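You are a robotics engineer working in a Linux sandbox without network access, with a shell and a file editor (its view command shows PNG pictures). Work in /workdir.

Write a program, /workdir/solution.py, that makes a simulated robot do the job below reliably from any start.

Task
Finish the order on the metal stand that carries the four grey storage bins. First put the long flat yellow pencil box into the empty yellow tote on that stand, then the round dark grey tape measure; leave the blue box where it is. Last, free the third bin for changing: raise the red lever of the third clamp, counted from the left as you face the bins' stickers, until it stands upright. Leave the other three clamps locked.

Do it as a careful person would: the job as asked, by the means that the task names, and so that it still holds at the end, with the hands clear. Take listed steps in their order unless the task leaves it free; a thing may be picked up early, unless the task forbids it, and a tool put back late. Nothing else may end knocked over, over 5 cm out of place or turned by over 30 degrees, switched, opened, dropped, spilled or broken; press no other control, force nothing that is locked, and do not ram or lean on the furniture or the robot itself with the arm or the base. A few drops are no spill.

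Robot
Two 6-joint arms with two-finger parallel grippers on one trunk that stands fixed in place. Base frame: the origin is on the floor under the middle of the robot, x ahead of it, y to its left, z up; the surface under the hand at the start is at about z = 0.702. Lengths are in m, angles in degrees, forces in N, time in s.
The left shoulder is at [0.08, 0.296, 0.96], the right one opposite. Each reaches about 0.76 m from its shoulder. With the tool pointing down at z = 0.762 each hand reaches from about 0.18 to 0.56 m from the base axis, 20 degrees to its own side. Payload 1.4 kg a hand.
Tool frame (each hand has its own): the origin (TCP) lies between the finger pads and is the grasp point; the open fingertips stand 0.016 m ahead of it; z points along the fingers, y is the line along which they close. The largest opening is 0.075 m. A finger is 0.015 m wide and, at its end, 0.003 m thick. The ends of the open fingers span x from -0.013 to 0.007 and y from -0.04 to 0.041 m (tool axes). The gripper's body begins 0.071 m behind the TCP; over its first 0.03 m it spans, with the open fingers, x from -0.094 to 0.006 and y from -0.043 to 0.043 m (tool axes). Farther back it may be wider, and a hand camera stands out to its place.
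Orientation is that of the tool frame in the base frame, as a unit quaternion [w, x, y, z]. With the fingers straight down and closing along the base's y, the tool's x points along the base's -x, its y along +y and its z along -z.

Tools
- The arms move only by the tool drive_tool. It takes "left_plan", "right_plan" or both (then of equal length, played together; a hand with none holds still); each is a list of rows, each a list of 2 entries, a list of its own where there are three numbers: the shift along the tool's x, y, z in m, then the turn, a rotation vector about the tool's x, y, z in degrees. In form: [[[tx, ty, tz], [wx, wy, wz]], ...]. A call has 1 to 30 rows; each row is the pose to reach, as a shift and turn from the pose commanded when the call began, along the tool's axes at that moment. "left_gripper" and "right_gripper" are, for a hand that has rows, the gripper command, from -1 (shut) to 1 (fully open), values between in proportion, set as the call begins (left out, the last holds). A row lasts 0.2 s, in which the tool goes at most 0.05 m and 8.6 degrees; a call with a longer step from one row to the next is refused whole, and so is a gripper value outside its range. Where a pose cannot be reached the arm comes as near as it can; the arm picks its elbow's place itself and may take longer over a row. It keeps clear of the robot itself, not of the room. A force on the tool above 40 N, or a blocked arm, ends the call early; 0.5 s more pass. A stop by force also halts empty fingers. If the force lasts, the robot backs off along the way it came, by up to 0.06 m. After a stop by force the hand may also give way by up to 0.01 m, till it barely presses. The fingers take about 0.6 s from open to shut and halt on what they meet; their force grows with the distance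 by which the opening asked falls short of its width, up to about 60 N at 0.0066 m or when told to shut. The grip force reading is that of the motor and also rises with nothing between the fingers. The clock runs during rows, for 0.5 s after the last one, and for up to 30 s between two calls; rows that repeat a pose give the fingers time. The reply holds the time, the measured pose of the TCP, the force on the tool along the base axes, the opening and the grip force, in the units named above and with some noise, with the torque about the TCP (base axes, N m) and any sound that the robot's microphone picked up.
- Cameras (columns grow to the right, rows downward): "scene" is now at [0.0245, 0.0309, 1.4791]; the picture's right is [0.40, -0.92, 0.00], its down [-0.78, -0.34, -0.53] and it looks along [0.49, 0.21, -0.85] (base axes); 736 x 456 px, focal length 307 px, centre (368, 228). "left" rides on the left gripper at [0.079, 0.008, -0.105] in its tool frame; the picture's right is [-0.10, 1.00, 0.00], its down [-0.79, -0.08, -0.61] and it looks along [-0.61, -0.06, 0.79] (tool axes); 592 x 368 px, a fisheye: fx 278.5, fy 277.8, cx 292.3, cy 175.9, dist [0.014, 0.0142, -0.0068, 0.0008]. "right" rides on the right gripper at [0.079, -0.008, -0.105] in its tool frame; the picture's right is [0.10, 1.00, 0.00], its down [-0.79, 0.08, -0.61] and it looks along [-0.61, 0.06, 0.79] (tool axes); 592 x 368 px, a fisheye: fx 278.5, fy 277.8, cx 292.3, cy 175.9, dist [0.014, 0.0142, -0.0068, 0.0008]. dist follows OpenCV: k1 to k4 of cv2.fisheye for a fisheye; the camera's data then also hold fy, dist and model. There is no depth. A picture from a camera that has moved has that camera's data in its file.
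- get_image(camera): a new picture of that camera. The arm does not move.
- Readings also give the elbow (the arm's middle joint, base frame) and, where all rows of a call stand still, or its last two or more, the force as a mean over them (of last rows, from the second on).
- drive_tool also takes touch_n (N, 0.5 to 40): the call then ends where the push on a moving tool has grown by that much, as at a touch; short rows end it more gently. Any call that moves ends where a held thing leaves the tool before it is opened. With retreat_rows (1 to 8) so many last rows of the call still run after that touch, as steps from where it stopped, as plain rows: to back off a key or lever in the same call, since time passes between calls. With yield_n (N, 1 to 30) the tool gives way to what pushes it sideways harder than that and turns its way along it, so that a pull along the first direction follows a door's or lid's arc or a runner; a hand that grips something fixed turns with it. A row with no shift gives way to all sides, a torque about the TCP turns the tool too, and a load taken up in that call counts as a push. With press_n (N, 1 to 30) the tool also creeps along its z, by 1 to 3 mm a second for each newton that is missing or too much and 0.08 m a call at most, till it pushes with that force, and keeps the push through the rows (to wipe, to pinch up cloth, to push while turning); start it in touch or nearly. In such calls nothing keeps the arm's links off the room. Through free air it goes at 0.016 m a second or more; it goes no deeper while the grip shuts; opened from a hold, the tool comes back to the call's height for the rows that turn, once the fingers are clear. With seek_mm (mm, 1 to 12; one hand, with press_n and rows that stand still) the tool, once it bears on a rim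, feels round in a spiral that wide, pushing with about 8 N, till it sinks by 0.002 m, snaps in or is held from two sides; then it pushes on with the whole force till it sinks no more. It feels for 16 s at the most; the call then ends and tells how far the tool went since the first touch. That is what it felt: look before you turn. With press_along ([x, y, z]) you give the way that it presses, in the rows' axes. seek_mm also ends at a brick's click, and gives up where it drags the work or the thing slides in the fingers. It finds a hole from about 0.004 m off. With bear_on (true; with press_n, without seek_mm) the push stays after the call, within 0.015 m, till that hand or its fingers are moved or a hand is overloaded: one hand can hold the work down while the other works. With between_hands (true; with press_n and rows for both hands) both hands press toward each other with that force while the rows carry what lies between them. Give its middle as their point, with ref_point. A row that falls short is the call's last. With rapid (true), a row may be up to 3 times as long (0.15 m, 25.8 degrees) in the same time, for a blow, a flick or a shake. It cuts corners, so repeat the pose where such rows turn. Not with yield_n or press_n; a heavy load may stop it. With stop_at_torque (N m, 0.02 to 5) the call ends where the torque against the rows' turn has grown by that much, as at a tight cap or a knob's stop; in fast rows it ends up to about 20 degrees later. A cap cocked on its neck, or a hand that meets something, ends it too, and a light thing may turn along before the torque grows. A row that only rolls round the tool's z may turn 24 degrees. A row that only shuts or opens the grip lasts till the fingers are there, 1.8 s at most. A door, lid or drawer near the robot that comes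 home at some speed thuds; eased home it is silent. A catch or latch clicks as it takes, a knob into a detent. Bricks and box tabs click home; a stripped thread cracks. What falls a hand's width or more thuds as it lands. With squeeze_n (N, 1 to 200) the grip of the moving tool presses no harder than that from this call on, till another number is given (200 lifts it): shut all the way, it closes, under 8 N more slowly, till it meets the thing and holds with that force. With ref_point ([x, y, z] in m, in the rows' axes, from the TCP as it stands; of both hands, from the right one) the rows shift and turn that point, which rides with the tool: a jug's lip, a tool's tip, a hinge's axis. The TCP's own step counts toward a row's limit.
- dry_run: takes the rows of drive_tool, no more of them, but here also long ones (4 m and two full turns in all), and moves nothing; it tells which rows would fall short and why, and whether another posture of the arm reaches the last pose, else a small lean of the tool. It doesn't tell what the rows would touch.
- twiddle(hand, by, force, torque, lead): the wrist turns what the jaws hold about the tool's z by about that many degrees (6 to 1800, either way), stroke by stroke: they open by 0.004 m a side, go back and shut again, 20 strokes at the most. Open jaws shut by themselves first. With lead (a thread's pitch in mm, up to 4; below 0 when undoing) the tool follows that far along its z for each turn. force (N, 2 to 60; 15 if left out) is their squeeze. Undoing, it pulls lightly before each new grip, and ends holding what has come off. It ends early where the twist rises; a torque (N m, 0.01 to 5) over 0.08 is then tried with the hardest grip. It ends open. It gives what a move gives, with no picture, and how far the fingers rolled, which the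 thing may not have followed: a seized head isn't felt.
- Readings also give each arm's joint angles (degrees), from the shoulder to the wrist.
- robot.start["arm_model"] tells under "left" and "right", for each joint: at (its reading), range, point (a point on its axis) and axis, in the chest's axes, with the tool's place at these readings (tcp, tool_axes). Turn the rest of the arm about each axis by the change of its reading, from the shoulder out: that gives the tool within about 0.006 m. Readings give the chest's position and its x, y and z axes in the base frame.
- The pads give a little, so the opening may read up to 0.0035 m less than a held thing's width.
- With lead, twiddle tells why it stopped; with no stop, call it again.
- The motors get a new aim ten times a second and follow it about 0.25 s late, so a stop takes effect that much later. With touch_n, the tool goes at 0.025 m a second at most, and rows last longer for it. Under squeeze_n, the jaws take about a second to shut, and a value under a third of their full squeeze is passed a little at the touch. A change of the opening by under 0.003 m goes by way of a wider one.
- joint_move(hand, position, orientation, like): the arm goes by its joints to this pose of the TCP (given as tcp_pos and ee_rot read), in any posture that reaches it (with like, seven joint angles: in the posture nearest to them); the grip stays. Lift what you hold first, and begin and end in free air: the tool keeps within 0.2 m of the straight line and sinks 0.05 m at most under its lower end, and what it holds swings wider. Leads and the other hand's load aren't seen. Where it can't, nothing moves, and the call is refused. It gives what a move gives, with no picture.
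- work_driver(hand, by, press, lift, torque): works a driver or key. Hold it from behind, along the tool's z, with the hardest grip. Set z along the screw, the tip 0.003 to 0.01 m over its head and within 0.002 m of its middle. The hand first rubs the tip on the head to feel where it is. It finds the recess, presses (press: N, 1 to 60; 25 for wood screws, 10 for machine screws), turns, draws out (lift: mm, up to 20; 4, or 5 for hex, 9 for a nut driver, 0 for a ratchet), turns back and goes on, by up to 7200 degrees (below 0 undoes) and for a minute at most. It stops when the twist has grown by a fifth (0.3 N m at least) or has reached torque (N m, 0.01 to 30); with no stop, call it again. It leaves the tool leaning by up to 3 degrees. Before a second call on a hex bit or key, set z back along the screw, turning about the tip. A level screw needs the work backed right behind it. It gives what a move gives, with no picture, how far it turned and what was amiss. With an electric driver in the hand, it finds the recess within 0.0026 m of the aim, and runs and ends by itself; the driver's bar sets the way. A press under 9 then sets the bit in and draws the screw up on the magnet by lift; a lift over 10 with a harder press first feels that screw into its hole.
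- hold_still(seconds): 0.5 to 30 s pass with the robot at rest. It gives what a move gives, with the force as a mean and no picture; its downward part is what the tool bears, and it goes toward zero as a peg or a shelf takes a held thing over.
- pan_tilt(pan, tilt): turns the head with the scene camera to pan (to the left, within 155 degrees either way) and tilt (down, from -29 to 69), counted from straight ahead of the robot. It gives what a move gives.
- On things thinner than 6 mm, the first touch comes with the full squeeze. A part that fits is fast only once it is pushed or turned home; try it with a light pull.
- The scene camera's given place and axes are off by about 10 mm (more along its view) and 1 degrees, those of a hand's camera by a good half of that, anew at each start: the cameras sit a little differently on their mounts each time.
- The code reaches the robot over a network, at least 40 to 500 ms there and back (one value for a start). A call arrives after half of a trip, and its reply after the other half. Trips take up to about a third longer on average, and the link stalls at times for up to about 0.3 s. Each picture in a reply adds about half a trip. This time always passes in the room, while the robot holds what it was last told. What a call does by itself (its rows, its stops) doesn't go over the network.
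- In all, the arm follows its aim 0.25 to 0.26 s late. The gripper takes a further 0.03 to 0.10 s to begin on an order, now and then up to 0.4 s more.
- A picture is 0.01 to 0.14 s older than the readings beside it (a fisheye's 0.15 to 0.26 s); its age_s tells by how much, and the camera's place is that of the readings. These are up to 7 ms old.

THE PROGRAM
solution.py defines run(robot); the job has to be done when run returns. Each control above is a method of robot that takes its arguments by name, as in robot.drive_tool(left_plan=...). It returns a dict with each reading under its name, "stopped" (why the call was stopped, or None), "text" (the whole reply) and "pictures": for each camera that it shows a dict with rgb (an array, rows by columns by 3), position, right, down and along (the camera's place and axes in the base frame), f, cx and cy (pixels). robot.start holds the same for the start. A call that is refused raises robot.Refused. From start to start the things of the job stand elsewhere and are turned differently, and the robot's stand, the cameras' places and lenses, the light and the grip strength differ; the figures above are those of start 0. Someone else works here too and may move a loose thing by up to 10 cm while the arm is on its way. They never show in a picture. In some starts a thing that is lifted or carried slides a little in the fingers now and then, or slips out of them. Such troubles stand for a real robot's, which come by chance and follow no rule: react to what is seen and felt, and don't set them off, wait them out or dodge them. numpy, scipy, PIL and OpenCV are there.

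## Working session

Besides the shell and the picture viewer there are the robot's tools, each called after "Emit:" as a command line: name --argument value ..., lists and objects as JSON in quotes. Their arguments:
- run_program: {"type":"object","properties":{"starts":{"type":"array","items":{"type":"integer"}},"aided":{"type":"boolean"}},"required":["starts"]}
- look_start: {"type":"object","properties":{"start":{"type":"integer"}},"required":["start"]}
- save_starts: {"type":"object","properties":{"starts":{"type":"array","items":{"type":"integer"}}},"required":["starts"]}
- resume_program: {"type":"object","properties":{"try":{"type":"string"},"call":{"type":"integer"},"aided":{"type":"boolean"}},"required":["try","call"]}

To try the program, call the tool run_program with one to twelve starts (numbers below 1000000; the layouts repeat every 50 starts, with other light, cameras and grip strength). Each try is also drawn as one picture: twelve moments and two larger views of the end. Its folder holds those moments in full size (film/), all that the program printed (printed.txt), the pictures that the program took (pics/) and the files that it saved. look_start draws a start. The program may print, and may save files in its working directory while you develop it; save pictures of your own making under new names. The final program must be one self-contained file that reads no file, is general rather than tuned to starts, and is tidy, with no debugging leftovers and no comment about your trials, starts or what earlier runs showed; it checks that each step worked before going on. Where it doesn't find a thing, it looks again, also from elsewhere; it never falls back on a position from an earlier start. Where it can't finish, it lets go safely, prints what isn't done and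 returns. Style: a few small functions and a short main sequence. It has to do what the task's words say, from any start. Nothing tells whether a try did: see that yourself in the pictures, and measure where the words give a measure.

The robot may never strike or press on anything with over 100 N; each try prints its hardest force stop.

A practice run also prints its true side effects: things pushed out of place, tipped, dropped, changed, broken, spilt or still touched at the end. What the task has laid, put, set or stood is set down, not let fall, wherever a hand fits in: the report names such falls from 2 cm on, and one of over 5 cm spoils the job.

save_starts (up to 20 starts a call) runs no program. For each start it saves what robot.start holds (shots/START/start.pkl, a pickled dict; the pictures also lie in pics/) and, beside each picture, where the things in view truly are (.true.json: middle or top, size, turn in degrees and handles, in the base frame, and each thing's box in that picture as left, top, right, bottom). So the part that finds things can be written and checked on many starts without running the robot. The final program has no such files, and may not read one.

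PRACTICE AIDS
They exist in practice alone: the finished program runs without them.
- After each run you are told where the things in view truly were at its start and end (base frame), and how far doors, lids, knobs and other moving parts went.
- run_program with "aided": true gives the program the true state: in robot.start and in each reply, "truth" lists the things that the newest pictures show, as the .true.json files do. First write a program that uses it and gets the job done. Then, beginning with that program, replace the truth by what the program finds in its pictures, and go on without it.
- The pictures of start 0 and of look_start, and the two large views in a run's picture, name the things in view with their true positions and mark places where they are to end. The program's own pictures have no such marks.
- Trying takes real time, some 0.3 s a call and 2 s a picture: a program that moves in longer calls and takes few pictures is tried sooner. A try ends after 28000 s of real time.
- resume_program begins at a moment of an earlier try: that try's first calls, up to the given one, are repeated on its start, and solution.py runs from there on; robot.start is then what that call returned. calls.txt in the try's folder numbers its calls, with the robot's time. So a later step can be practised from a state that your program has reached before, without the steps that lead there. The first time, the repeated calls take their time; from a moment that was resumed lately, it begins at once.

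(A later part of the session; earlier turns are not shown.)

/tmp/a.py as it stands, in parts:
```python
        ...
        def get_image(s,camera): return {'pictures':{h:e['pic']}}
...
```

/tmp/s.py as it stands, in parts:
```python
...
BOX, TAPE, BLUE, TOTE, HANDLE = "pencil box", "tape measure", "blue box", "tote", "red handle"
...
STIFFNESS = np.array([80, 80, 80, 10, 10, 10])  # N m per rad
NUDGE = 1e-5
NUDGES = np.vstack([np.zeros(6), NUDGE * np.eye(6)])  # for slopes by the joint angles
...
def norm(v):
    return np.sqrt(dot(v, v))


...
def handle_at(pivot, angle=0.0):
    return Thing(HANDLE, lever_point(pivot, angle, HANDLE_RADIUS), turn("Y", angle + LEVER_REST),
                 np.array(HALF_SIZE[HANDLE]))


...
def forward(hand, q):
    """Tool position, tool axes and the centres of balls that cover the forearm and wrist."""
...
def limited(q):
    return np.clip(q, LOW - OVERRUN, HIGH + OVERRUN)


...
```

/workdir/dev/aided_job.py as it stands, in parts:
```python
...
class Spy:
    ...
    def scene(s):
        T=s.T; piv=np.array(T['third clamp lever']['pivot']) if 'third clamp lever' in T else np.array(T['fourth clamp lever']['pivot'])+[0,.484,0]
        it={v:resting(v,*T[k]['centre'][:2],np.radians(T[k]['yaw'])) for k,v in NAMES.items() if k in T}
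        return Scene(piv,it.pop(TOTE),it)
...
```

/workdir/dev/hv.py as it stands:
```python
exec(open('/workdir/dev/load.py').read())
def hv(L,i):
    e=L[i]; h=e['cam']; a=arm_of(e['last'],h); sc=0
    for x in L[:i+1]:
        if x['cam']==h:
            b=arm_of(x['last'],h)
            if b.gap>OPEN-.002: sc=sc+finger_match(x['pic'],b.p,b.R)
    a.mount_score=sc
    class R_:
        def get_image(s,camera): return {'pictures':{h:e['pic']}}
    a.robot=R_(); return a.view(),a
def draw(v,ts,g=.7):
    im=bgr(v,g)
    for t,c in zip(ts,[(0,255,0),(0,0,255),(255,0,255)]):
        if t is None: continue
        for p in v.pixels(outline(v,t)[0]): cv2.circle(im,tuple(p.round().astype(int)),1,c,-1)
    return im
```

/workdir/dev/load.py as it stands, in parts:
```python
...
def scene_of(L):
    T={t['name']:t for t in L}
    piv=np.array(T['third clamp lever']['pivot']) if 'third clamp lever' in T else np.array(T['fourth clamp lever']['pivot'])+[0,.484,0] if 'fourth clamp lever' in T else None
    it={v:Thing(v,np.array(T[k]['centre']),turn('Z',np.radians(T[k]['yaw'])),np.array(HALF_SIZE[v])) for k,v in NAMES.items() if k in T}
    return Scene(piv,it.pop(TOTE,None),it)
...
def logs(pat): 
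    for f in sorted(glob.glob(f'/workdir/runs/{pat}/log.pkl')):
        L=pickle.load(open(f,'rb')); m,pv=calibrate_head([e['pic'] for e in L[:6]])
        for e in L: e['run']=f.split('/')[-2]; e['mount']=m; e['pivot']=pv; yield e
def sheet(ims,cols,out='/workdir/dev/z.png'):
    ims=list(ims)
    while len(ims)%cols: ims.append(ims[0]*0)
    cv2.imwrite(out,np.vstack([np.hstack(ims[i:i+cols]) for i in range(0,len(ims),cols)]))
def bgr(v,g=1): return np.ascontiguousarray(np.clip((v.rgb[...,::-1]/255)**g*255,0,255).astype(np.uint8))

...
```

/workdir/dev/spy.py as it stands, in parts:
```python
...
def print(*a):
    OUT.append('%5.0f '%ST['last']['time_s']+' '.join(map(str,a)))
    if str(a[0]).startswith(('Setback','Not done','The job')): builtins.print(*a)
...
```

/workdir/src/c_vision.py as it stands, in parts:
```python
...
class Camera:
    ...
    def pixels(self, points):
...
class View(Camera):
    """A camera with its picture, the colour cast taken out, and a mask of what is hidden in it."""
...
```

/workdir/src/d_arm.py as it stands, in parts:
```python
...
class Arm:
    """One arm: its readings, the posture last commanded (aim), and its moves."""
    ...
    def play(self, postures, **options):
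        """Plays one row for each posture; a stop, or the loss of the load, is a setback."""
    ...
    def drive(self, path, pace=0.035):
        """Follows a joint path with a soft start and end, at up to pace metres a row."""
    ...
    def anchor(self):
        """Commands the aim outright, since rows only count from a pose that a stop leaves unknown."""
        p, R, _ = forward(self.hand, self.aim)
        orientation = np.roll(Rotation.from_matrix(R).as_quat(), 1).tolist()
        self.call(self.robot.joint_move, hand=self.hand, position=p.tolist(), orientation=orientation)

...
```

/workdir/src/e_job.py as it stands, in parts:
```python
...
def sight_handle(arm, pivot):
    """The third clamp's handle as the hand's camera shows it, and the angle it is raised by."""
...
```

Emit:
run_program --starts '[35,88,80,81,83,84,86,89]' --aided true

```text
start 35: the program ran to its end; ended at 358 s after 253 calls; force stops 0; side effects: none; picture: runs/025_start35/film.png
truly, at the start (base frame, m): pencil box middle [0.599, -0.062, 0.714], turned 179.0 degrees; spare tote middle [0.617, 0.15, 0.822], turned 96.0 degrees; tape measure middle [0.488, -0.138, 0.735], turned 167.0 degrees; third clamp lever middle [0.69, -0.022, 0.743], turned to -0.0 degrees (shut 0.0, open 100.0); stationery box middle [0.52, -0.267, 0.724], turned -90.0 degrees; fourth clamp lever middle [0.69, -0.506, 0.743], turned to -0.0 degrees (shut 0.0, open 100.0)
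truly, at the end (base frame, m): pencil box middle [0.635, 0.159, 0.718], turned 170.0 degrees; spare tote middle [0.617, 0.15, 0.822], turned 96.0 degrees; tape measure middle [0.52, 0.094, 0.739], turned 64.0 degrees; third clamp lever middle [0.773, -0.022, 0.787], turned to 99.3 degrees (shut 0.0, open 100.0)
truly, parts that move: third clamp lever turns from 0 (shut) to 100 (open) degrees: -0 at the start, -0 to 99.3 on the way, 99.3 at the end; fourth clamp lever turns from 0 (shut) to 100 (open) degrees: -0 at the start, -0 to -0 on the way, -0 at the end; third clamp plunger slides from -1 (shut) to 24 (open) mm: 0.4 at the start, 0.3 to 21.8 on the way, 21.8 at the end; third clamp tip slides from 0 (shut) to 5 (open) mm: 2 at the start, -0 to 2.1 on the way, -0 at the end; fourth clamp plunger slides from -1 (shut) to 24 (open) mm: 0.4 at the start, 0.4 to 0.4 on the way, 0.4 at the end; fourth clamp tip slides from 0 (shut) to 5 (open) mm: 2 at the start, 2 to 2 on the way, 2 at the end; second clamp lever turns from 0 (shut) to 100 (open) degrees: -0 at the start, -0 to -0 on the way, -0 at the end; second clamp plunger slides from -1 (shut) to 24 (open) mm: 0.4 at the start, 0.4 to 0.4 on the way, 0.4 at the end
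Setback: neither hand can bring the tape measure to the tote
The job is done.

start 88: the program ran to its end; ended at 352 s after 225 calls; force stops 0; side effects: none; picture: runs/025_start88/film.png
truly, at the start (base frame, m): pencil box middle [0.573, -0.133, 0.714], turned 93.0 degrees; spare tote middle [0.52, 0.254, 0.822], turned -90.0 degrees; tape measure middle [0.529, 0.065, 0.735], turned -63.0 degrees; third clamp lever middle [0.64, -0.072, 0.743], turned to -0.0 degrees (shut 0.0, open 100.0); stationery box middle [0.47, -0.276, 0.724], turned -90.0 degrees; fourth clamp lever middle [0.64, -0.556, 0.743], turned to -0.0 degrees (shut 0.0, open 100.0); third clamp plunger middle [0.747, -0.072, 0.73], slid to 0.0004 (shut -0.001, open 0.024)
truly, at the end (base frame, m): pencil box middle [0.537, 0.238, 0.718], turned 14.0 degrees; spare tote middle [0.52, 0.254, 0.822], turned -90.0 degrees; tape measure middle [0.446, 0.297, 0.739], turned -32.0 degrees; third clamp lever middle [0.723, -0.072, 0.787], turned to 99.2 degrees (shut 0.0, open 100.0)
truly, parts that move: third clamp lever turns from 0 (shut) to 100 (open) degrees: -0 at the start, -0 to 99.2 on the way, 99.2 at the end; fourth clamp lever turns from 0 (shut) to 100 (open) degrees: -0 at the start, -0 to -0 on the way, -0 at the end; third clamp plunger slides from -1 (shut) to 24 (open) mm: 0.4 at the start, 0.4 to 21.8 on the way, 21.8 at the end; third clamp tip slides from 0 (shut) to 5 (open) mm: 2 at the start, -0 to 2 on the way, -0 at the end; fourth clamp plunger slides from -1 (shut) to 24 (open) mm: 0.4 at the start, 0.4 to 0.4 on the way, 0.4 at the end; fourth clamp tip slides from 0 (shut) to 5 (open) mm: 2 at the start, 2 to 2 on the way, 2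 at the end
Setback: the fingers did not get round the pencil box
Setback: the tape measure does not lie as it was seen
Setback: stopped in row 1 (right hand): the arm was blocked (hand on something outside); the commanded pose is now the measured one
The job is done.

start 80: the program ran to its end; ended at 293 s after 154 calls; force stops 0; side effects: none; picture: runs/025_start80/film.png
truly, at the start (base frame, m): pencil box middle [0.544, -0.195, 0.714], turned 163.0 degrees; spare tote middle [0.609, 0.27, 0.822], turned 161.0 degrees; tape measure middle [0.5, -0.084, 0.735], turned 12.0 degrees; third clamp lever middle [0.69, -0.022, 0.743], turned to -0.0 degrees (shut 0.0, open 100.0); stationery box middle [0.479, -0.32, 0.724], turned -90.0 degrees; fourth clamp lever middle [0.69, -0.506, 0.743], turned to -0.0 degrees (shut 0.0, open 100.0)
truly, at the end (base frame, m): pencil box middle [0.606, 0.287, 0.718], turned -140.0 degrees; spare tote middle [0.609, 0.269, 0.822], turned 161.0 degrees; tape measure middle [0.542, 0.163, 0.74], turned 41.0 degrees; third clamp lever middle [0.773, -0.022, 0.787], turned to 99.3 degrees (shut 0.0, open 100.0)
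truly, parts that move: third clamp lever turns from 0 (shut) to 100 (open) degrees: -0 at the start, -0 to 99.3 on the way, 99.3 at the end; fourth clamp lever turns from 0 (shut) to 100 (open) degrees: -0 at the start, -0 to -0 on the way, -0 at the end; third clamp plunger slides from -1 (shut) to 24 (open) mm: 0.4 at the start, 0.3 to 21.8 on the way, 21.8 at the end; third clamp tip slides from 0 (shut) to 5 (open) mm: 2 at the start, -0 to 2.1 on the way, -0 at the end; fourth clamp plunger slides from -1 (shut) to 24 (open) mm: 0.4 at the start, 0.4 to 0.4 on the way, 0.4 at the end; fourth clamp tip slides from 0 (shut) to 5 (open) mm: 2 at the start, 2 to 2 on the way, 2 at the end
Setback: the tape measure does not lie as it was seen
The job is done.

start 81: the program ran to its end; ended at 324 s after 210 calls; force stops 0; side effects: none; picture: runs/025_start81/film.png
truly, at the start (base frame, m): pencil box middle [0.437, -0.193, 0.714], turned -50.0 degrees; spare tote middle [0.522, 0.168, 0.822], turned -13.0 degrees; tape measure middle [0.601, -0.115, 0.735], turned 28.0 degrees; third clamp lever middle [0.69, -0.022, 0.743], turned to -0.0 degrees (shut 0.0, open 100.0); stationery box middle [0.52, -0.353, 0.724], turned -90.0 degrees; fourth clamp lever middle [0.69, -0.506, 0.743], turned to -0.0 degrees (shut 0.0, open 100.0)
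truly, at the end (base frame, m): pencil box middle [0.523, 0.155, 0.718], turned -86.0 degrees; spare tote middle [0.522, 0.168, 0.822], turned -13.0 degrees; tape measure middle [0.464, 0.108, 0.739], turned -115.0 degrees; third clamp lever middle [0.767, -0.022, 0.79], turned to 93.1 degrees (shut 0.0, open 100.0)
truly, parts that move: third clamp lever turns from 0 (shut) to 100 (open) degrees: -0 at the start, -0 to 93.1 on the way, 93.1 at the end; fourth clamp lever turns from 0 (shut) to 100 (open) degrees: -0 at the start, -0 to -0 on the way, -0 at the end; third clamp tip slides from 0 (shut) to 5 (open) mm: 2 at the start, 0 to 2 on the way, 0 at the end; third clamp plunger slides from -1 (shut) to 24 (open) mm: 0.4 at the start, 0.4 to 19 on the way, 19 at the end; fourth clamp plunger slides from -1 (shut) to 24 (open) mm: 0.4 at the start, 0.4 to 0.4 on the way, 0.4 at the end; fourth clamp tip slides from 0 (shut) to 5 (open) mm: 2 at the start, 2 to 2 on the way, 2 at the end
Setback: the pencil box does not lie as it was seen
Setback: stopped in row 1 (right hand): the arm was blocked (hand on something outside); the commanded pose is now the measured one
Setback: stopped in row 1 (right hand): the arm was blocked (hand on something outside); the commanded pose is now the measured one
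The job is done.

start 83: the program ran to its end; ended at 197 s after 127 calls; force stops 0; side effects: none; picture: runs/025_start83/film.png
truly, at the start (base frame, m): pencil box middle [0.455, -0.167, 0.714], turned -47.0 degrees; spare tote middle [0.488, 0.163, 0.822], turned 96.0 degrees; tape measure middle [0.493, -0.03, 0.735], turned 34.0 degrees; third clamp lever middle [0.64, -0.022, 0.743], turned to -0.0 degrees (shut 0.0, open 100.0); stationery box middle [0.545, -0.32, 0.724], turned -90.0 degrees
truly, at the end (base frame, m): pencil box middle [0.495, 0.18, 0.718], turned -7.0 degrees; spare tote middle [0.49, 0.16, 0.822], turned 96.0 degrees; tape measure middle [0.419, 0.105, 0.739], turned -127.0 degrees; third clamp lever middle [0.723, -0.022, 0.787], turned to 99.2 degrees (shut 0.0, open 100.0)
truly, parts that move: third clamp lever turns from 0 (shut) to 100 (open) degrees: -0 at the start, -0 to 99.2 on the way, 99.2 at the end; second clamp lever turns from 0 (shut) to 100 (open) degrees: -0 at the start, -0 to -0 on the way, -0 at the end; second clamp plunger slides from -1 (shut) to 24 (open) mm: 0.4 at the start, 0.4 to 0.4 on the way, 0.4 at the end; second clamp tip slides from 0 (shut) to 5 (open) mm: 2 at the start, 2 to 2 on the way, 2 at the end; fourth clamp lever turns from 0 (shut) to 100 (open) degrees: -0 at the start, -0 to -0 on the way, -0 at the end; third clamp tip slides from 0 (shut) to 5 (open) mm: 2 at the start, -0 to 2.1 on the way, -0 at the end; fourth clamp plunger slides from -1 (shut) to 24 (open) mm: 0.4 at the start, 0.4 to 0.4 on the way, 0.4 at the end; third clamp plunger slides from -1 (shut) to 24 (open) mm: 0.4 at the start, 0.4 to 21.8 on the way, 21.8 at the end
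The job is done.

start 84: the program ran to its end; ended at 335 s after 232 calls; force stops 0; side effects: none; picture: runs/025_start84/film.png
truly, at the start (base frame, m): pencil box middle [0.423, -0.204, 0.714], turned -171.0 degrees; spare tote middle [0.581, 0.099, 0.822], turned 177.0 degrees; tape measure middle [0.379, -0.116, 0.735], turned 155.0 degrees; third clamp lever middle [0.64, -0.122, 0.743], turned to -0.0 degrees (shut 0.0, open 100.0); stationery box middle [0.47, -0.357, 0.724], turned -90.0 degrees; second clamp lever middle [0.64, 0.354, 0.743], turned to -0.0 degrees (shut 0.0, open 100.0); fourth clamp lever middle [0.64, -0.606, 0.743], turned to -0.0 degrees (shut 0.0, open 100.0); third clamp plunger middle [0.747, -0.122, 0.73], slid to 0.0004 (shut -0.001, open 0.024)
truly, at the end (base frame, m): pencil box middle [0.572, 0.084, 0.718], turned 119.0 degrees; spare tote middle [0.581, 0.099, 0.822], turned 177.0 degrees; tape measure middle [0.413, -0.395, 0.738], turned 81.0 degrees; third clamp lever middle [0.64, -0.122, 0.743], turned to -0.0 degrees (shut 0.0, open 100.0)
truly, parts that move: third clamp lever turns from 0 (shut) to 100 (open) degrees: -0 at the start, -0 to -0 on the way, -0 at the end; second clamp lever turns from 0 (shut) to 100 (open) degrees: -0 at the start, -0 to -0 on the way, -0 at the end; fourth clamp lever turns from 0 (shut) to 100 (open) degrees: -0 at the start, -0 to -0 on the way, -0 at the end; third clamp plunger slides from -1 (shut) to 24 (open) mm: 0.4 at the start, 0.4 to 0.4 on the way, 0.4 at the end; third clamp tip slides from 0 (shut) to 5 (open) mm: 2 at the start, 2 to 2 on the way, 2 at the end; fourth clamp plunger slides from -1 (shut) to 24 (open) mm: 0.4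 at the start, 0.4 to 0.4 on the way, 0.4 at the end; fourth clamp tip slides from 0 (shut) to 5 (open) mm: 2 at the start, 2 to 2 on the way, 2 at the end
Setback: the pencil box slipped out of the fingers
Setback: the tape measure slipped out of the fingers
Setback: neither hand can bring the tape measure to the tote
Setback: neither hand can bring the tape measure to the tote
Setback: neither hand can bring the tape measure to the tote
Setback: neither hand can bring the tape measure to the tote
Setback: neither hand can bring the tape measure to the tote
Setback: neither hand can bring the tape measure to the tote
Setback: neither hand can bring the tape measure to the tote
Setback: neither hand can bring the tape measure to the tote
Setback: neither hand can bring the tape measure to the tote
Setback: neither hand can bring the tape measure to the tote
Setback: neither hand can bring the tape measure to the tote
Setback: neither hand can bring the tape measure to the tote
Setback: neither hand can bring the tape measure to the tote
Setback: neither hand can bring the tape measure to the tote
Setback: neither hand can bring the tape measure to the tote
Setback: neither hand can bring the tape measure to the tote
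Setback: neither hand can bring the tape measure to the tote
Setback: neither hand can bring the tape measure to the tote
Setback: neither hand can bring the tape measure to the tote
Not done: put the tape measure into the tote; raise the third clamp's lever

start 86: the program ran to its end; ended at 340 s after 222 calls; force stops 0; side effects: none; picture: runs/025_start86/film.png
truly, at the start (base frame, m): pencil box middle [0.538, -0.145, 0.714], turned 170.0 degrees; spare tote middle [0.56, 0.177, 0.822], turned 81.0 degrees; tape measure middle [0.488, -0.026, 0.735], turned -108.0 degrees; third clamp lever middle [0.69, -0.022, 0.743], turned to -0.0 degrees (shut 0.0, open 100.0); stationery box middle [0.52, -0.274, 0.724], turned -90.0 degrees; second clamp lever middle [0.69, 0.454, 0.743], turned to -0.0 degrees (shut 0.0, open 100.0); fourth clamp lever middle [0.69, -0.506, 0.743], turned to -0.0 degrees (shut 0.0, open 100.0)
truly, at the end (base frame, m): pencil box middle [0.571, 0.164, 0.718], turned -179.0 degrees; spare tote middle [0.559, 0.184, 0.822], turned 79.0 degrees; tape measure middle [0.51, 0.227, 0.739], turned -30.0 degrees; third clamp lever middle [0.773, -0.022, 0.787], turned to 99.2 degrees (shut 0.0, open 100.0)
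truly, parts that move: third clamp lever turns from 0 (shut) to 100 (open) degrees: -0 at the start, -0 to 99.2 on the way, 99.2 at the end; second clamp lever turns from 0 (shut) to 100 (open) degrees: -0 at the start, -0 to -0 on the way, -0 at the end; fourth clamp lever turns from 0 (shut) to 100 (open) degrees: -0 at the start, -0 to -0 on the way, -0 at the end; second clamp plunger slides from -1 (shut) to 24 (open) mm: 0.4 at the start, 0.4 to 0.4 on the way, 0.4 at the end; second clamp tip slides from 0 (shut) to 5 (open) mm: 2 at the start, 2 to 2 on the way, 2 at the end; third clamp plunger slides from -1 (shut) to 24 (open) mm: 0.4 at the start, 0.3 to 21.7 on the way, 21.7 at the end; third clamp tip slides from 0 (shut) to 5 (open) mm: 2 at the start, -0 to 2.1 on the way, -0 at the end; fourth clamp plunger slides from -1 (shut) to 24 (open) mm: 0.4 at the start, 0.4 to 0.4 on the way, 0.4 at the end
Setback: the fingers did not get round the pencil box
Setback: the tape measure does not lie as it was seen
The job is done.

start 89: the program ran to its end; ended at 314 s after 197 calls; force stops 0; side effects: none; picture: runs/025_start89/film.png
truly, at the start (base frame, m): pencil box middle [0.612, -0.129, 0.714], turned -179.0 degrees; spare tote middle [0.536, 0.311, 0.822], turned -171.0 degrees; tape measure middle [0.463, 0.009, 0.735], turned 90.0 degrees; third clamp lever middle [0.69, -0.072, 0.743], turned to -0.0 degrees (shut 0.0, open 100.0); stationery box middle [0.52, -0.297, 0.724], turned -90.0 degrees; second clamp tip middle [0.841, 0.404, 0.73], slid to 0.002 (shut 0.0, open 0.005); fourth clamp lever middle [0.69, -0.556, 0.743], turned to -0.0 degrees (shut 0.0, open 100.0)
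truly, at the end (base frame, m): pencil box middle [0.519, 0.281, 0.718], turned 116.0 degrees; spare tote middle [0.536, 0.311, 0.822], turned -171.0 degrees; tape measure middle [0.571, 0.367, 0.739], turned 70.0 degrees; third clamp lever middle [0.773, -0.072, 0.787], turned to 99.3 degrees (shut 0.0, open 100.0)
truly, parts that move: third clamp lever turns from 0 (shut) to 100 (open) degrees: -0 at the start, -0 to 99.3 on the way, 99.3 at the end; second clamp tip slides from 0 (shut) to 5 (open) mm: 2 at the start, 2 to 2 on the way, 2 at the end; fourth clamp lever turns from 0 (shut) to 100 (open) degrees: -0 at the start, -0 to -0 on the way, -0 at the end; third clamp plunger slides from -1 (shut) to 24 (open) mm: 0.4 at the start, 0.3 to 21.8 on the way, 21.8 at the end; third clamp tip slides from 0 (shut) to 5 (open) mm: 2 at the start, -0 to 2.1 on the way, -0 at the end
Setback: the tape measure does not lie as it was seen
The job is done.
```

```bash
cd /workdir && cat src/[a-e]_*.py > solution.py; for f in runs/025*/out.txt; do echo == $f; grep -v "anchor\|settle" $f | grep -A3 FAKE | grep -v "^--\|MOVE" | cut -c1-75; grep heave $f | awk '{print NF, $(NF-2), $(NF-1), $NF}'; done
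```

```text
== runs/025_start35/out.txt
   24 FAKE pencil box [ 0.033 -0.065  0.   ]
   33   #7 r tape 0.86 d[ 5.  9. -2.] 1 true [0.488, -0.138, 0.735] 167.0 1
   36   #8 r tape 0.80 d[ 5.  8. -3.] 2 true [0.488, -0.138, 0.735] 167.0 1
  172 FAKE tape measure [0.09  0.018 0.   ]
  172 Setback: neither hand can bring the tape measure to the tote
  182   #28 r tape 0.74 d[12. -3. -3.] 3 true [0.459, -0.366, 0.735] -163.0
5 [-75. 16. 67.]
== runs/025_start80/out.txt
   30 FAKE pencil box [ 0.06  -0.021  0.   ]
   39   #7 r penc 0.54 d[-3. -4. -5.] 2 true [0.544, -0.195, 0.714] 163.0 0
   45   #8 r penc 0.75 d[-0. -1. -5.] 2 true [0.544, -0.195, 0.714] 163.0 0
  149 FAKE tape measure [-0.086 -0.039  0.   ]
  162   #21 l tape 0.57 d[-139.  -39.   22.] 79 true [0.5, -0.084, 0.735] 1
  166 Setback: the tape measure does not lie as it was seen
5 [-72. 9. 45.]
== runs/025_start81/out.txt
   24 FAKE pencil box [0.06  0.068 0.   ]
   38   #7 l penc 0.40 NONE
   42 Setback: the pencil box does not lie as it was seen
  115 FAKE tape measure [ 0.027 -0.059  0.   ]
  123   #18 r tape 0.83 d[-1. -2.  6.] 5 true [0.601, -0.115, 0.735] 28.0 1
  128   #19 r tape 0.85 d[-3. -2.  7.] 1 true [0.601, -0.115, 0.735] 28.0 1
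5 [-134. 9. 3.]
5 [-136. 10. 5.]
5 [-67. 21. 118.]
== runs/025_start83/out.txt
   25 FAKE pencil box [-0.043 -0.048  0.   ]
   39   #7 l penc 0.68 d[ 4. -7.  3.] -2 true [0.455, -0.167, 0.714] -47.0 
   45   #8 l penc 0.74 d[ 8. -9.  2.] -2 true [0.455, -0.167, 0.714] -47.0 
   91 FAKE tape measure [0.016 0.027 0.   ]
  104   #16 l tape 0.76 d[ 1. -0.  2.] -0 true [0.493, -0.03, 0.735] 34.0 1
  109   #17 l tape 0.87 d[ 1. -3. -1.] -1 true [0.493, -0.03, 0.735] 34.0 1
5 [-70. 15. 38.]
== runs/025_start84/out.txt
   25 FAKE pencil box [ 0.017 -0.027  0.   ]
   36   #7 r tape 0.93 d[-6.  4.  0.] 5 true [0.379, -0.116, 0.735] 155.0 1
   39   #8 r tape 0.93 d[-5.  4. -1.] 4 true [0.379, -0.116, 0.735] 155.0 1
  216 FAKE tape measure [-0.057 -0.029  0.   ]
  224   #29 r tape 0.66 d[-4. -2. -1.] -0 true [0.391, -0.482, 0.735] 77.0 
  228   #30 r tape 0.76 d[ 0. -2. -5.] 3 true [0.391, -0.482, 0.735] 77.0 1
== runs/025_start86/out.txt
   25 FAKE pencil box [-0.069  0.026  0.   ]
   37   #7 l penc 0.89 d[ -3. -15.  11.] 2 true [0.538, -0.145, 0.714] 170.
   44   #8 l penc 0.65 d[  6. -19.  10.] 2 true [0.538, -0.145, 0.714] 170.
  177 FAKE tape measure [0.043 0.035 0.   ]
  186   #24 r tape 0.45 d[ -5.  51. -20.] -1 true [0.488, -0.026, 0.735] -1
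  190   #25 r tape 0.21 NONE
5 [-88. 11. 46.]
== runs/025_start88/out.txt
   24 FAKE pencil box [-0.051  0.05   0.   ]
   35   #7 r penc 0.71 d[ 9.  4. -3.] 1 true [0.573, -0.133, 0.714] 93.0 0
   39   #8 r penc 0.79 d[ 6.  5. -0.] 1 true [0.573, -0.133, 0.714] 93.0 0
  170 FAKE tape measure [-0.045 -0.069  0.   ]
  180   #24 l tape 0.42 NONE
  184 Setback: the tape measure does not lie as it was seen
5 [-104. 17. 6.]
== runs/025_start89/out.txt
   26 FAKE pencil box [-0.037 -0.009  0.   ]
   37   #7 r penc 0.90 d[ 9.  4. -2.] 0 true [0.612, -0.129, 0.714] -179.0 
   43   #8 r penc 0.75 d[ 7.  3. -0.] 1 true [0.612, -0.129, 0.714] -179.0 
  138 FAKE tape measure [0.03  0.046 0.   ]
  148   #21 r tape 0.57 d[ -9.  37. -25.] -8 true [0.463, 0.009, 0.735] 90.
  153   #22 r tape 0.31 NONE
5 [-81. 9. 49.]
```

```bash
cd /workdir && grep -v anchor runs/025_start84/out.txt | sed -n '/216 FAKE/,$p' | head -16 | cut -c1-170; for s in 81 88; do grep -v anchor runs/025_start$s/out.txt | sed -n '/ red /,$p' | cut -c1-150; done; cat > /tmp/b.py <<'E'
exec(open('/workdir/dev/hv.py').read())
L=list(logs('025_start84')); e=L[-1]; v=View(e['pic'],e['mount']); S=scene_of(e['T'].values()); print(e['T']['tape measure'])
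c=v.pixels(S.items[TAPE].p).astype(int)
ims=[cv2.resize(bgr(v)[c[1]-46:c[1]+46,c[0]-74:c[0]+74],(592,368),interpolation=cv2.INTER_CUBIC)]
L=list(logs('025_start81'))
for i,e in enumerate(L):
    if e['tag'].startswith('raise_lever ') and len(ims)<4:
        v,a=hv(L,i); a.view=lambda: v; h,_=sight_handle(a,e['pivot']); ims.append(draw(v,[handle_at(e['pivot']),h])); print(a.p,np.degrees(a.q))
sheet(ims,2)
E
python3 /tmp/b.py
```

```text
  216 FAKE tape measure [-0.057 -0.029  0.   ]
  216 MOVE tape measure right cost 6.1 shift 0.0 lean 0 bank 0 from [ 0.333 -0.509] to [ 0.39  -0.235  0.702]  1s
  224   #29 r tape 0.66 d[-4. -2. -1.] -0 true [0.391, -0.482, 0.735] 77.0 1
  228      settle pick 3/-1 -0/-1
  228   #30 r tape 0.76 d[ 0. -2. -5.] 3 true [0.391, -0.482, 0.735] 77.0 1
  232      settle pick -2/2 -3/2 1/-2 2/-2
  235      settle pick -3/4 -0/-1
  237   gap 0.0318 z 0.734 lag [2. 0. 0.]
  240      load [-3.  0. -6.] tilt 3
  243    ! ['stopped in row 10 (right hand): the held thing left the tool; the commanded pose is now the measured one']
  246 Setback: the tape measure slipped out of the fingers
  256   #33 s tape 0.92 d[ -3.  -6. -20.] 11* true [0.413, -0.395, 0.738] 81.0 39
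  256 Setback: neither hand can bring the tape measure to the tote
  260   #35 s tape 0.92 d[ -2.  -7. -20.] 11* true [0.413, -0.395, 0.738] 81.0 39
  260 Setback: neither hand can bring the tape measure to the tote
  265   #37 s tape 0.92 d[ -3.  -6. -20.] 10* true [0.413, -0.395, 0.738] 81.0 39
  234   #33 r red  0.96 at [ 0.668 -0.019  0.755] 0 up 0.19
  234   HANDLE [-4.  3.  1.] 5 true -0.0
  239      settle raise_lever -0/-5 0/2 0/0
  246    ! ['stopped in row 1 (right hand): the arm was blocked (hand on something outside); the commanded pose is now the measured one']
  246   heave [-134.    9.    3.]
  246 Setback: stopped in row 1 (right hand): the arm was blocked (hand on something outside); the commanded pose is now the measured one
  259   gap 0.0008 z 1.047 lag [-0.  1.  1.]
  265   #36 r red  0.96 at [ 0.668 -0.019  0.756] 0 up 0.19
  265   HANDLE [-4.  2.  1.] 5 true -0.0
  270      settle raise_lever 0/-2 0/1 0/-0
  278    ! ['stopped in row 1 (right hand): the arm was blocked (hand on something outside); the commanded pose is now the measured one']
  278   heave [-136.   10.    5.]
  278 Setback: stopped in row 1 (right hand): the arm was blocked (hand on something outside); the commanded pose is now the measured one
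  290   gap 0.0004 z 1.047 lag [-1.  1.  0.]
  297   #39 r red  0.96 at [ 0.667 -0.019  0.756] 0 up 0.20
  297   HANDLE [-5.  3.  2.] 5 true -0.0
  300      settle raise_lever -0/1
  310   heave [-67.  21. 118.]
  315   #40 r red  0.72 at [ 0.784 -0.019  0.816] 179 up 0.92
  315   HANDLE [ 5.  3. 12.] 100 true 93.1
  324 The job is done.
  313   #42 r red  0.87 at [ 0.619 -0.063  0.766] 0 up 0.19
  313   HANDLE [-7.  6.  3.] 12 true -0.0
  318      settle raise_lever 2/1 1/-2 -1/1 -1/1
  323    ! ['stopped in row 1 (right hand): the arm was blocked (hand on something outside); the commanded pose is now the measured one']
  323   heave [-104.   17.    6.]
  323 Setback: stopped in row 1 (right hand): the arm was blocked (hand on something outside); the commanded pose is now the measured one
  338   gap 0.0001 z 1.048 lag [-0.  0.  1.]
  344   #45 r red  0.58 at [ 0.758 -0.039  0.806] -179 up 0.92
  344   HANDLE [10. 30. 13.] 115 true 99.2
  352 The job is done.
{'name': 'tape measure', 'centre': [0.413, -0.395, 0.738], 'size': [0.072, 0.032, 0.067], 'yaw': 81.0, 'tilt': 39, 'foot_top_z': [0.702, 0.774]}
[ 0.61  -0.03   0.832] [12.412 67.027 60.586  2.444 49.262 41.006]
[ 0.609 -0.031  0.829] [12.363 67.065 61.522  1.307 49.487 41.308]
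[ 0.606 -0.031  0.825] [12.449 67.141 62.009  1.509 49.225 41.377]
```

View /workdir/dev/z.png

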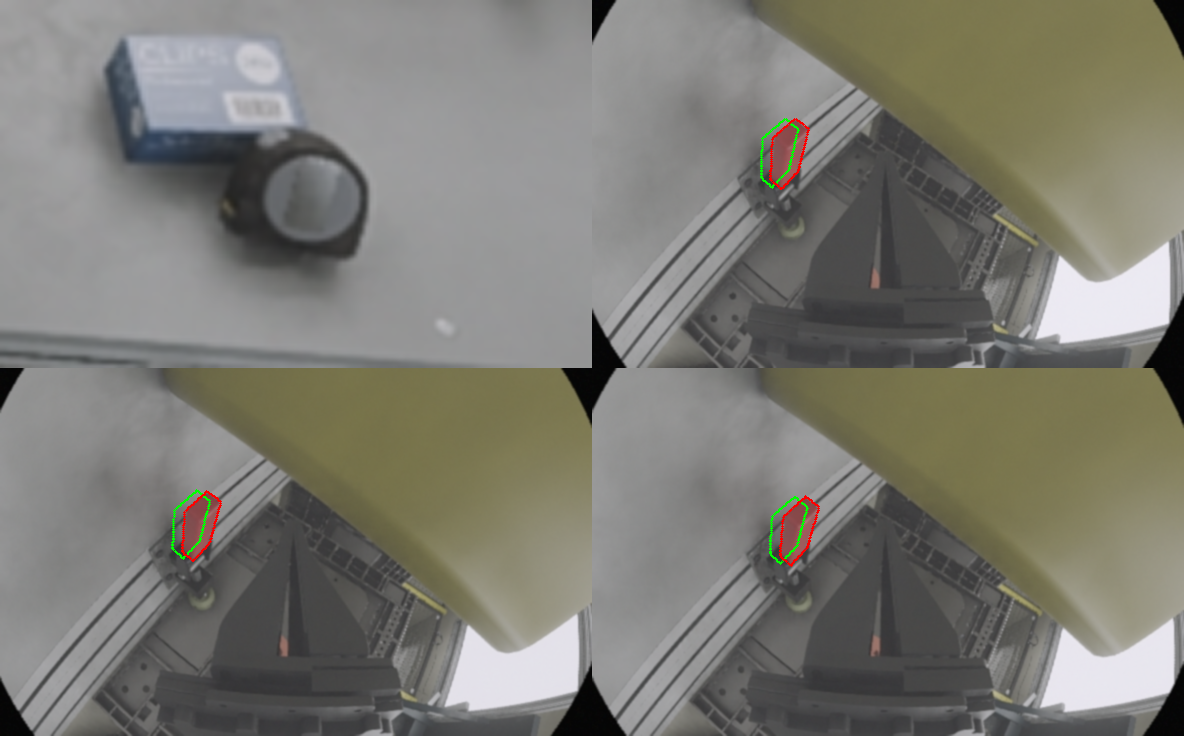

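```bash
cd /workdir && awk '$2>233 && $2<252' runs/025_start81/calls.txt | tr '\n' ';'; awk '$2>296 && $2<316' runs/025_start81/calls.txt | tr '\n' ';'; cat > solution.py <<'E'
import numpy as np
from scipy.spatial.transform import Rotation
def run(robot):
    s=robot.start
    R=Rotation.from_quat(np.roll(s['right_ee_rot'],-1)).as_matrix()
    print('tip',np.array(s['right_tcp_pos'])+0.016*R[:,2]-[.75,-.022,.73],s['right_ft_force'],s['right_moment'],s['right_joint angles'])
    r=robot.get_image(camera='right'); r=robot.get_image(camera='scene')
E
```

```text
153 234.5 s drive_tool;154 234.6 s get_image;155 237.1 s drive_tool;156 237.9 s drive_tool;157 238.7 s drive_tool;158 241.3 s drive_tool;159 242.1 s drive_tool;160 242.9 s drive_tool;161 243.7 s drive_tool;162 244.6 s drive_tool;163 245.9 s drive_tool;164 250.1 s drive_tool;192 296.9 s drive_tool;193 297.1 s get_image;194 299.5 s drive_tool;195 302.1 s drive_tool;196 302.9 s drive_tool;197 303.9 s drive_tool;198 304.7 s drive_tool;199 305.5 s drive_tool;200 306.3 s drive_tool;201 307.1 s drive_tool;202 307.9 s drive_tool;203 308.7 s drive_tool;204 310.1 s drive_tool;205 313.2 s drive_tool;206 315.1 s drive_tool;207 315.2 s get_image;
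```

Emit:
resume_program --try "025_start81" --call 162

```text
start 81: the program ran to its end; ended at 245 s after 2 calls; force stops 0; side effects: clamp is still touched; picture: runs/026_start81/film.png
truly, at the start (base frame, m): pencil box middle [0.437, -0.193, 0.714], turned -50.0 degrees; spare tote middle [0.522, 0.168, 0.822], turned -13.0 degrees; tape measure middle [0.601, -0.115, 0.735], turned 28.0 degrees; third clamp lever middle [0.69, -0.022, 0.743], turned to -0.0 degrees (shut 0.0, open 100.0); stationery box middle [0.52, -0.353, 0.724], turned -90.0 degrees; fourth clamp lever middle [0.69, -0.506, 0.743], turned to -0.0 degrees (shut 0.0, open 100.0)
truly, at the end (base frame, m): pencil box middle [0.523, 0.155, 0.718], turned -86.0 degrees; spare tote middle [0.522, 0.168, 0.822], turned -13.0 degrees; third clamp lever middle [0.69, -0.022, 0.743], turned to -0.0 degrees (shut 0.0, open 100.0); third clamp tip middle [0.841, -0.022, 0.73], slid to 0.002 (shut 0.0, open 0.005); stationery box middle [0.52, -0.353, 0.724], turned -90.0 degrees; cotton pad box middle [0.985, 0.038, 0.81], turned -88.0 degrees; tissue box middle [0.995, -0.107, 0.808], turned -97.0 degrees
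truly, parts that move: third clamp lever turns from 0 (shut) to 100 (open) degrees: -0 at the start, -0 to -0 on the way, -0 at the end; fourth clamp lever turns from 0 (shut) to 100 (open) degrees: -0 at the start, -0 to -0 on the way, -0 at the end; third clamp tip slides from 0 (shut) to 5 (open) mm: 2 at the start, 2 to 2 on the way, 2 at the end
tip [-0.12597882  0.00922861  0.00689325] [-9.1, -7.1, -1.8] [0.03, -0.28, -0.32] [13.1, 78.8, 0.0, 60.0, -13.8, 44.3, 42.9]
```

```bash
cd /workdir && cat src/[a-e]_*.py > solution.py; python3 -c "
import cv2,numpy as np,glob
d=glob.glob('runs/026*/pics/')[0]
a=cv2.imread(glob.glob(d+'*right.png')[-1]); b=cv2.imread(glob.glob(d+'*scene.png')[-1])
cv2.imwrite('dev/z.png',np.hstack([a,cv2.resize(b[130:314,270:566],(592,368),interpolation=cv2.INTER_CUBIC)]))"
```

```text
(no output)
```

View /workdir/dev/z.png

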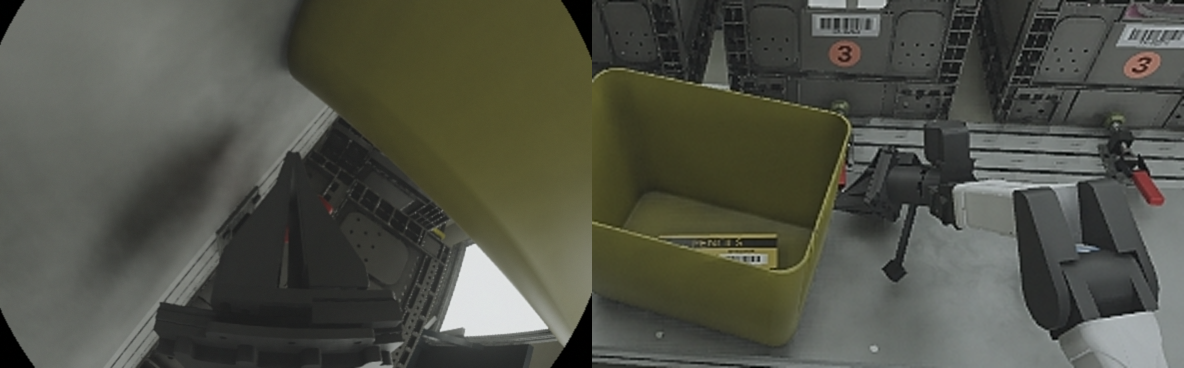

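```bash
cd /workdir && cat src/[a-e]_*.py > solution.py && cat >> solution.py <<'E'
def run(robot):
    robot.start['pictures']=robot.get_image(camera='right')['pictures']
    s=Arm(robot,'right'); s.anchor()
    start = s.aim
    heights = forward(s.hand, start + NUDGES)[0][:, 2]
    give = -(heights[1:] - heights[0]) / NUDGE / STIFFNESS
    F=[0]; _n=s.note
    def note(r): _n(r); F[0]=r['right_ft_force'][2]
    s.note=note
    for step,rows,opt in ((1,1,{}),(2,1,{}),(3,1,{}),(2,4,{}),(2,1,dict(rapid=True)),(2,1,dict(touch_n=40)),(2,1,dict(yield_n=30))):
        o=[]
        for n in np.arange(step,16,step):
            try: s.play(limited(start+np.linspace(n-step,n,rows+1)[1:,None]*give),**opt)
            except Setback as e: o.append(str(e)[11:50]); break
            o.append('%.0f/%.0fN'%(1000*norm(forward('right',s.aim)[0]-s.p),F[0]))
        print(step,rows,opt,*o)
        try: s.drive(start[None],.02); s.anchor()
        except Setback as e: print('back',e); s.drive(start[None],.02); s.anchor()
E
```

```text
(no output)
```

Emit:
resume_program --try "018_start38" --call 202

```text
start 38: the program ran to its end; ended at 399 s after 71 calls; force stops 0; side effects: none; picture: runs/027_start38/film.png
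truly, at the start (base frame, m): pencil box middle [0.573, -0.133, 0.714], turned 93.0 degrees; spare tote middle [0.52, 0.254, 0.822], turned -90.0 degrees; tape measure middle [0.529, 0.065, 0.735], turned -63.0 degrees; third clamp lever middle [0.64, -0.072, 0.743], turned to -0.0 degrees (shut 0.0, open 100.0); stationery box middle [0.47, -0.276, 0.724], turned -90.0 degrees; fourth clamp lever middle [0.64, -0.556, 0.743], turned to -0.0 degrees (shut 0.0, open 100.0); third clamp plunger middle [0.747, -0.072, 0.73], slid to 0.0004 (shut -0.001, open 0.024)
truly, at the end (base frame, m): pencil box middle [0.532, 0.234, 0.718], turned 14.0 degrees; spare tote middle [0.52, 0.254, 0.822], turned -90.0 degrees; tape measure middle [0.446, 0.294, 0.739], turned -33.0 degrees; third clamp lever middle [0.64, -0.072, 0.743], turned to -0.0 degrees (shut 0.0, open 100.0); third clamp plunger middle [0.747, -0.072, 0.73], slid to 0.0004 (shut -0.001, open 0.024); stationery box middle [0.47, -0.276, 0.724], turned -90.0 degrees; third clamp tip middle [0.791, -0.072, 0.73], slid to 0.002 (shut 0.0, open 0.005); cotton pad box middle [0.935, -0.012, 0.81], turned -88.0 degrees; tissue box middle [0.945, -0.157, 0.808], turned -97.0 degrees
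truly, parts that move: third clamp lever turns from 0 (shut) to 100 (open) degrees: -0 at the start, -0 to 2.4 on the way, -0 at the end; fourth clamp lever turns from 0 (shut) to 100 (open) degrees: -0 at the start, -0 to -0 on the way, -0 at the end; third clamp plunger slides from -1 (shut) to 24 (open) mm: 0.4 at the start, 0.3 to 0.4 on the way, 0.4 at the end; third clamp tip slides from 0 (shut) to 5 (open) mm: 2 at the start, 2 to 2.1 on the way, 2 at the end
1 1 {} 7/2N 9/2N 9/3N 9/-2N 18/2N 28/4N 37/6N 47/7N 57/6N 67/6N 76/9N 86/10N 95/11N 105/12N row 1 (right hand): the arm was blocked
2 1 {} 3/-0N 10/3N 29/5N 48/6N 68/7N 86/8N 105/11N
3 1 {} 5/-2N 27/4N 57/5N 85/8N row 1 (right hand): the arm was blocked
2 4 {} 3/-0N 10/1N 29/4N 49/4N 68/6N 87/8N row 4 (right hand): the arm was blocked
2 1 {'rapid': True} 2/1N 9/3N 28/4N 48/5N 67/8N 86/8N row 1 (right hand): the arm was blocked
2 1 {'touch_n': 40} 0/2N 9/2N 28/2N 48/6N 67/8N 86/9N 105/11N
2 1 {'yield_n': 30} 4/-0N 10/4N 29/4N 48/2N 67/8N 87/7N row 1 (right hand): the arm was blocked
```

```bash
cd /workdir && cat src/[a-e]_*.py > solution.py
```

```text
(no output)
```

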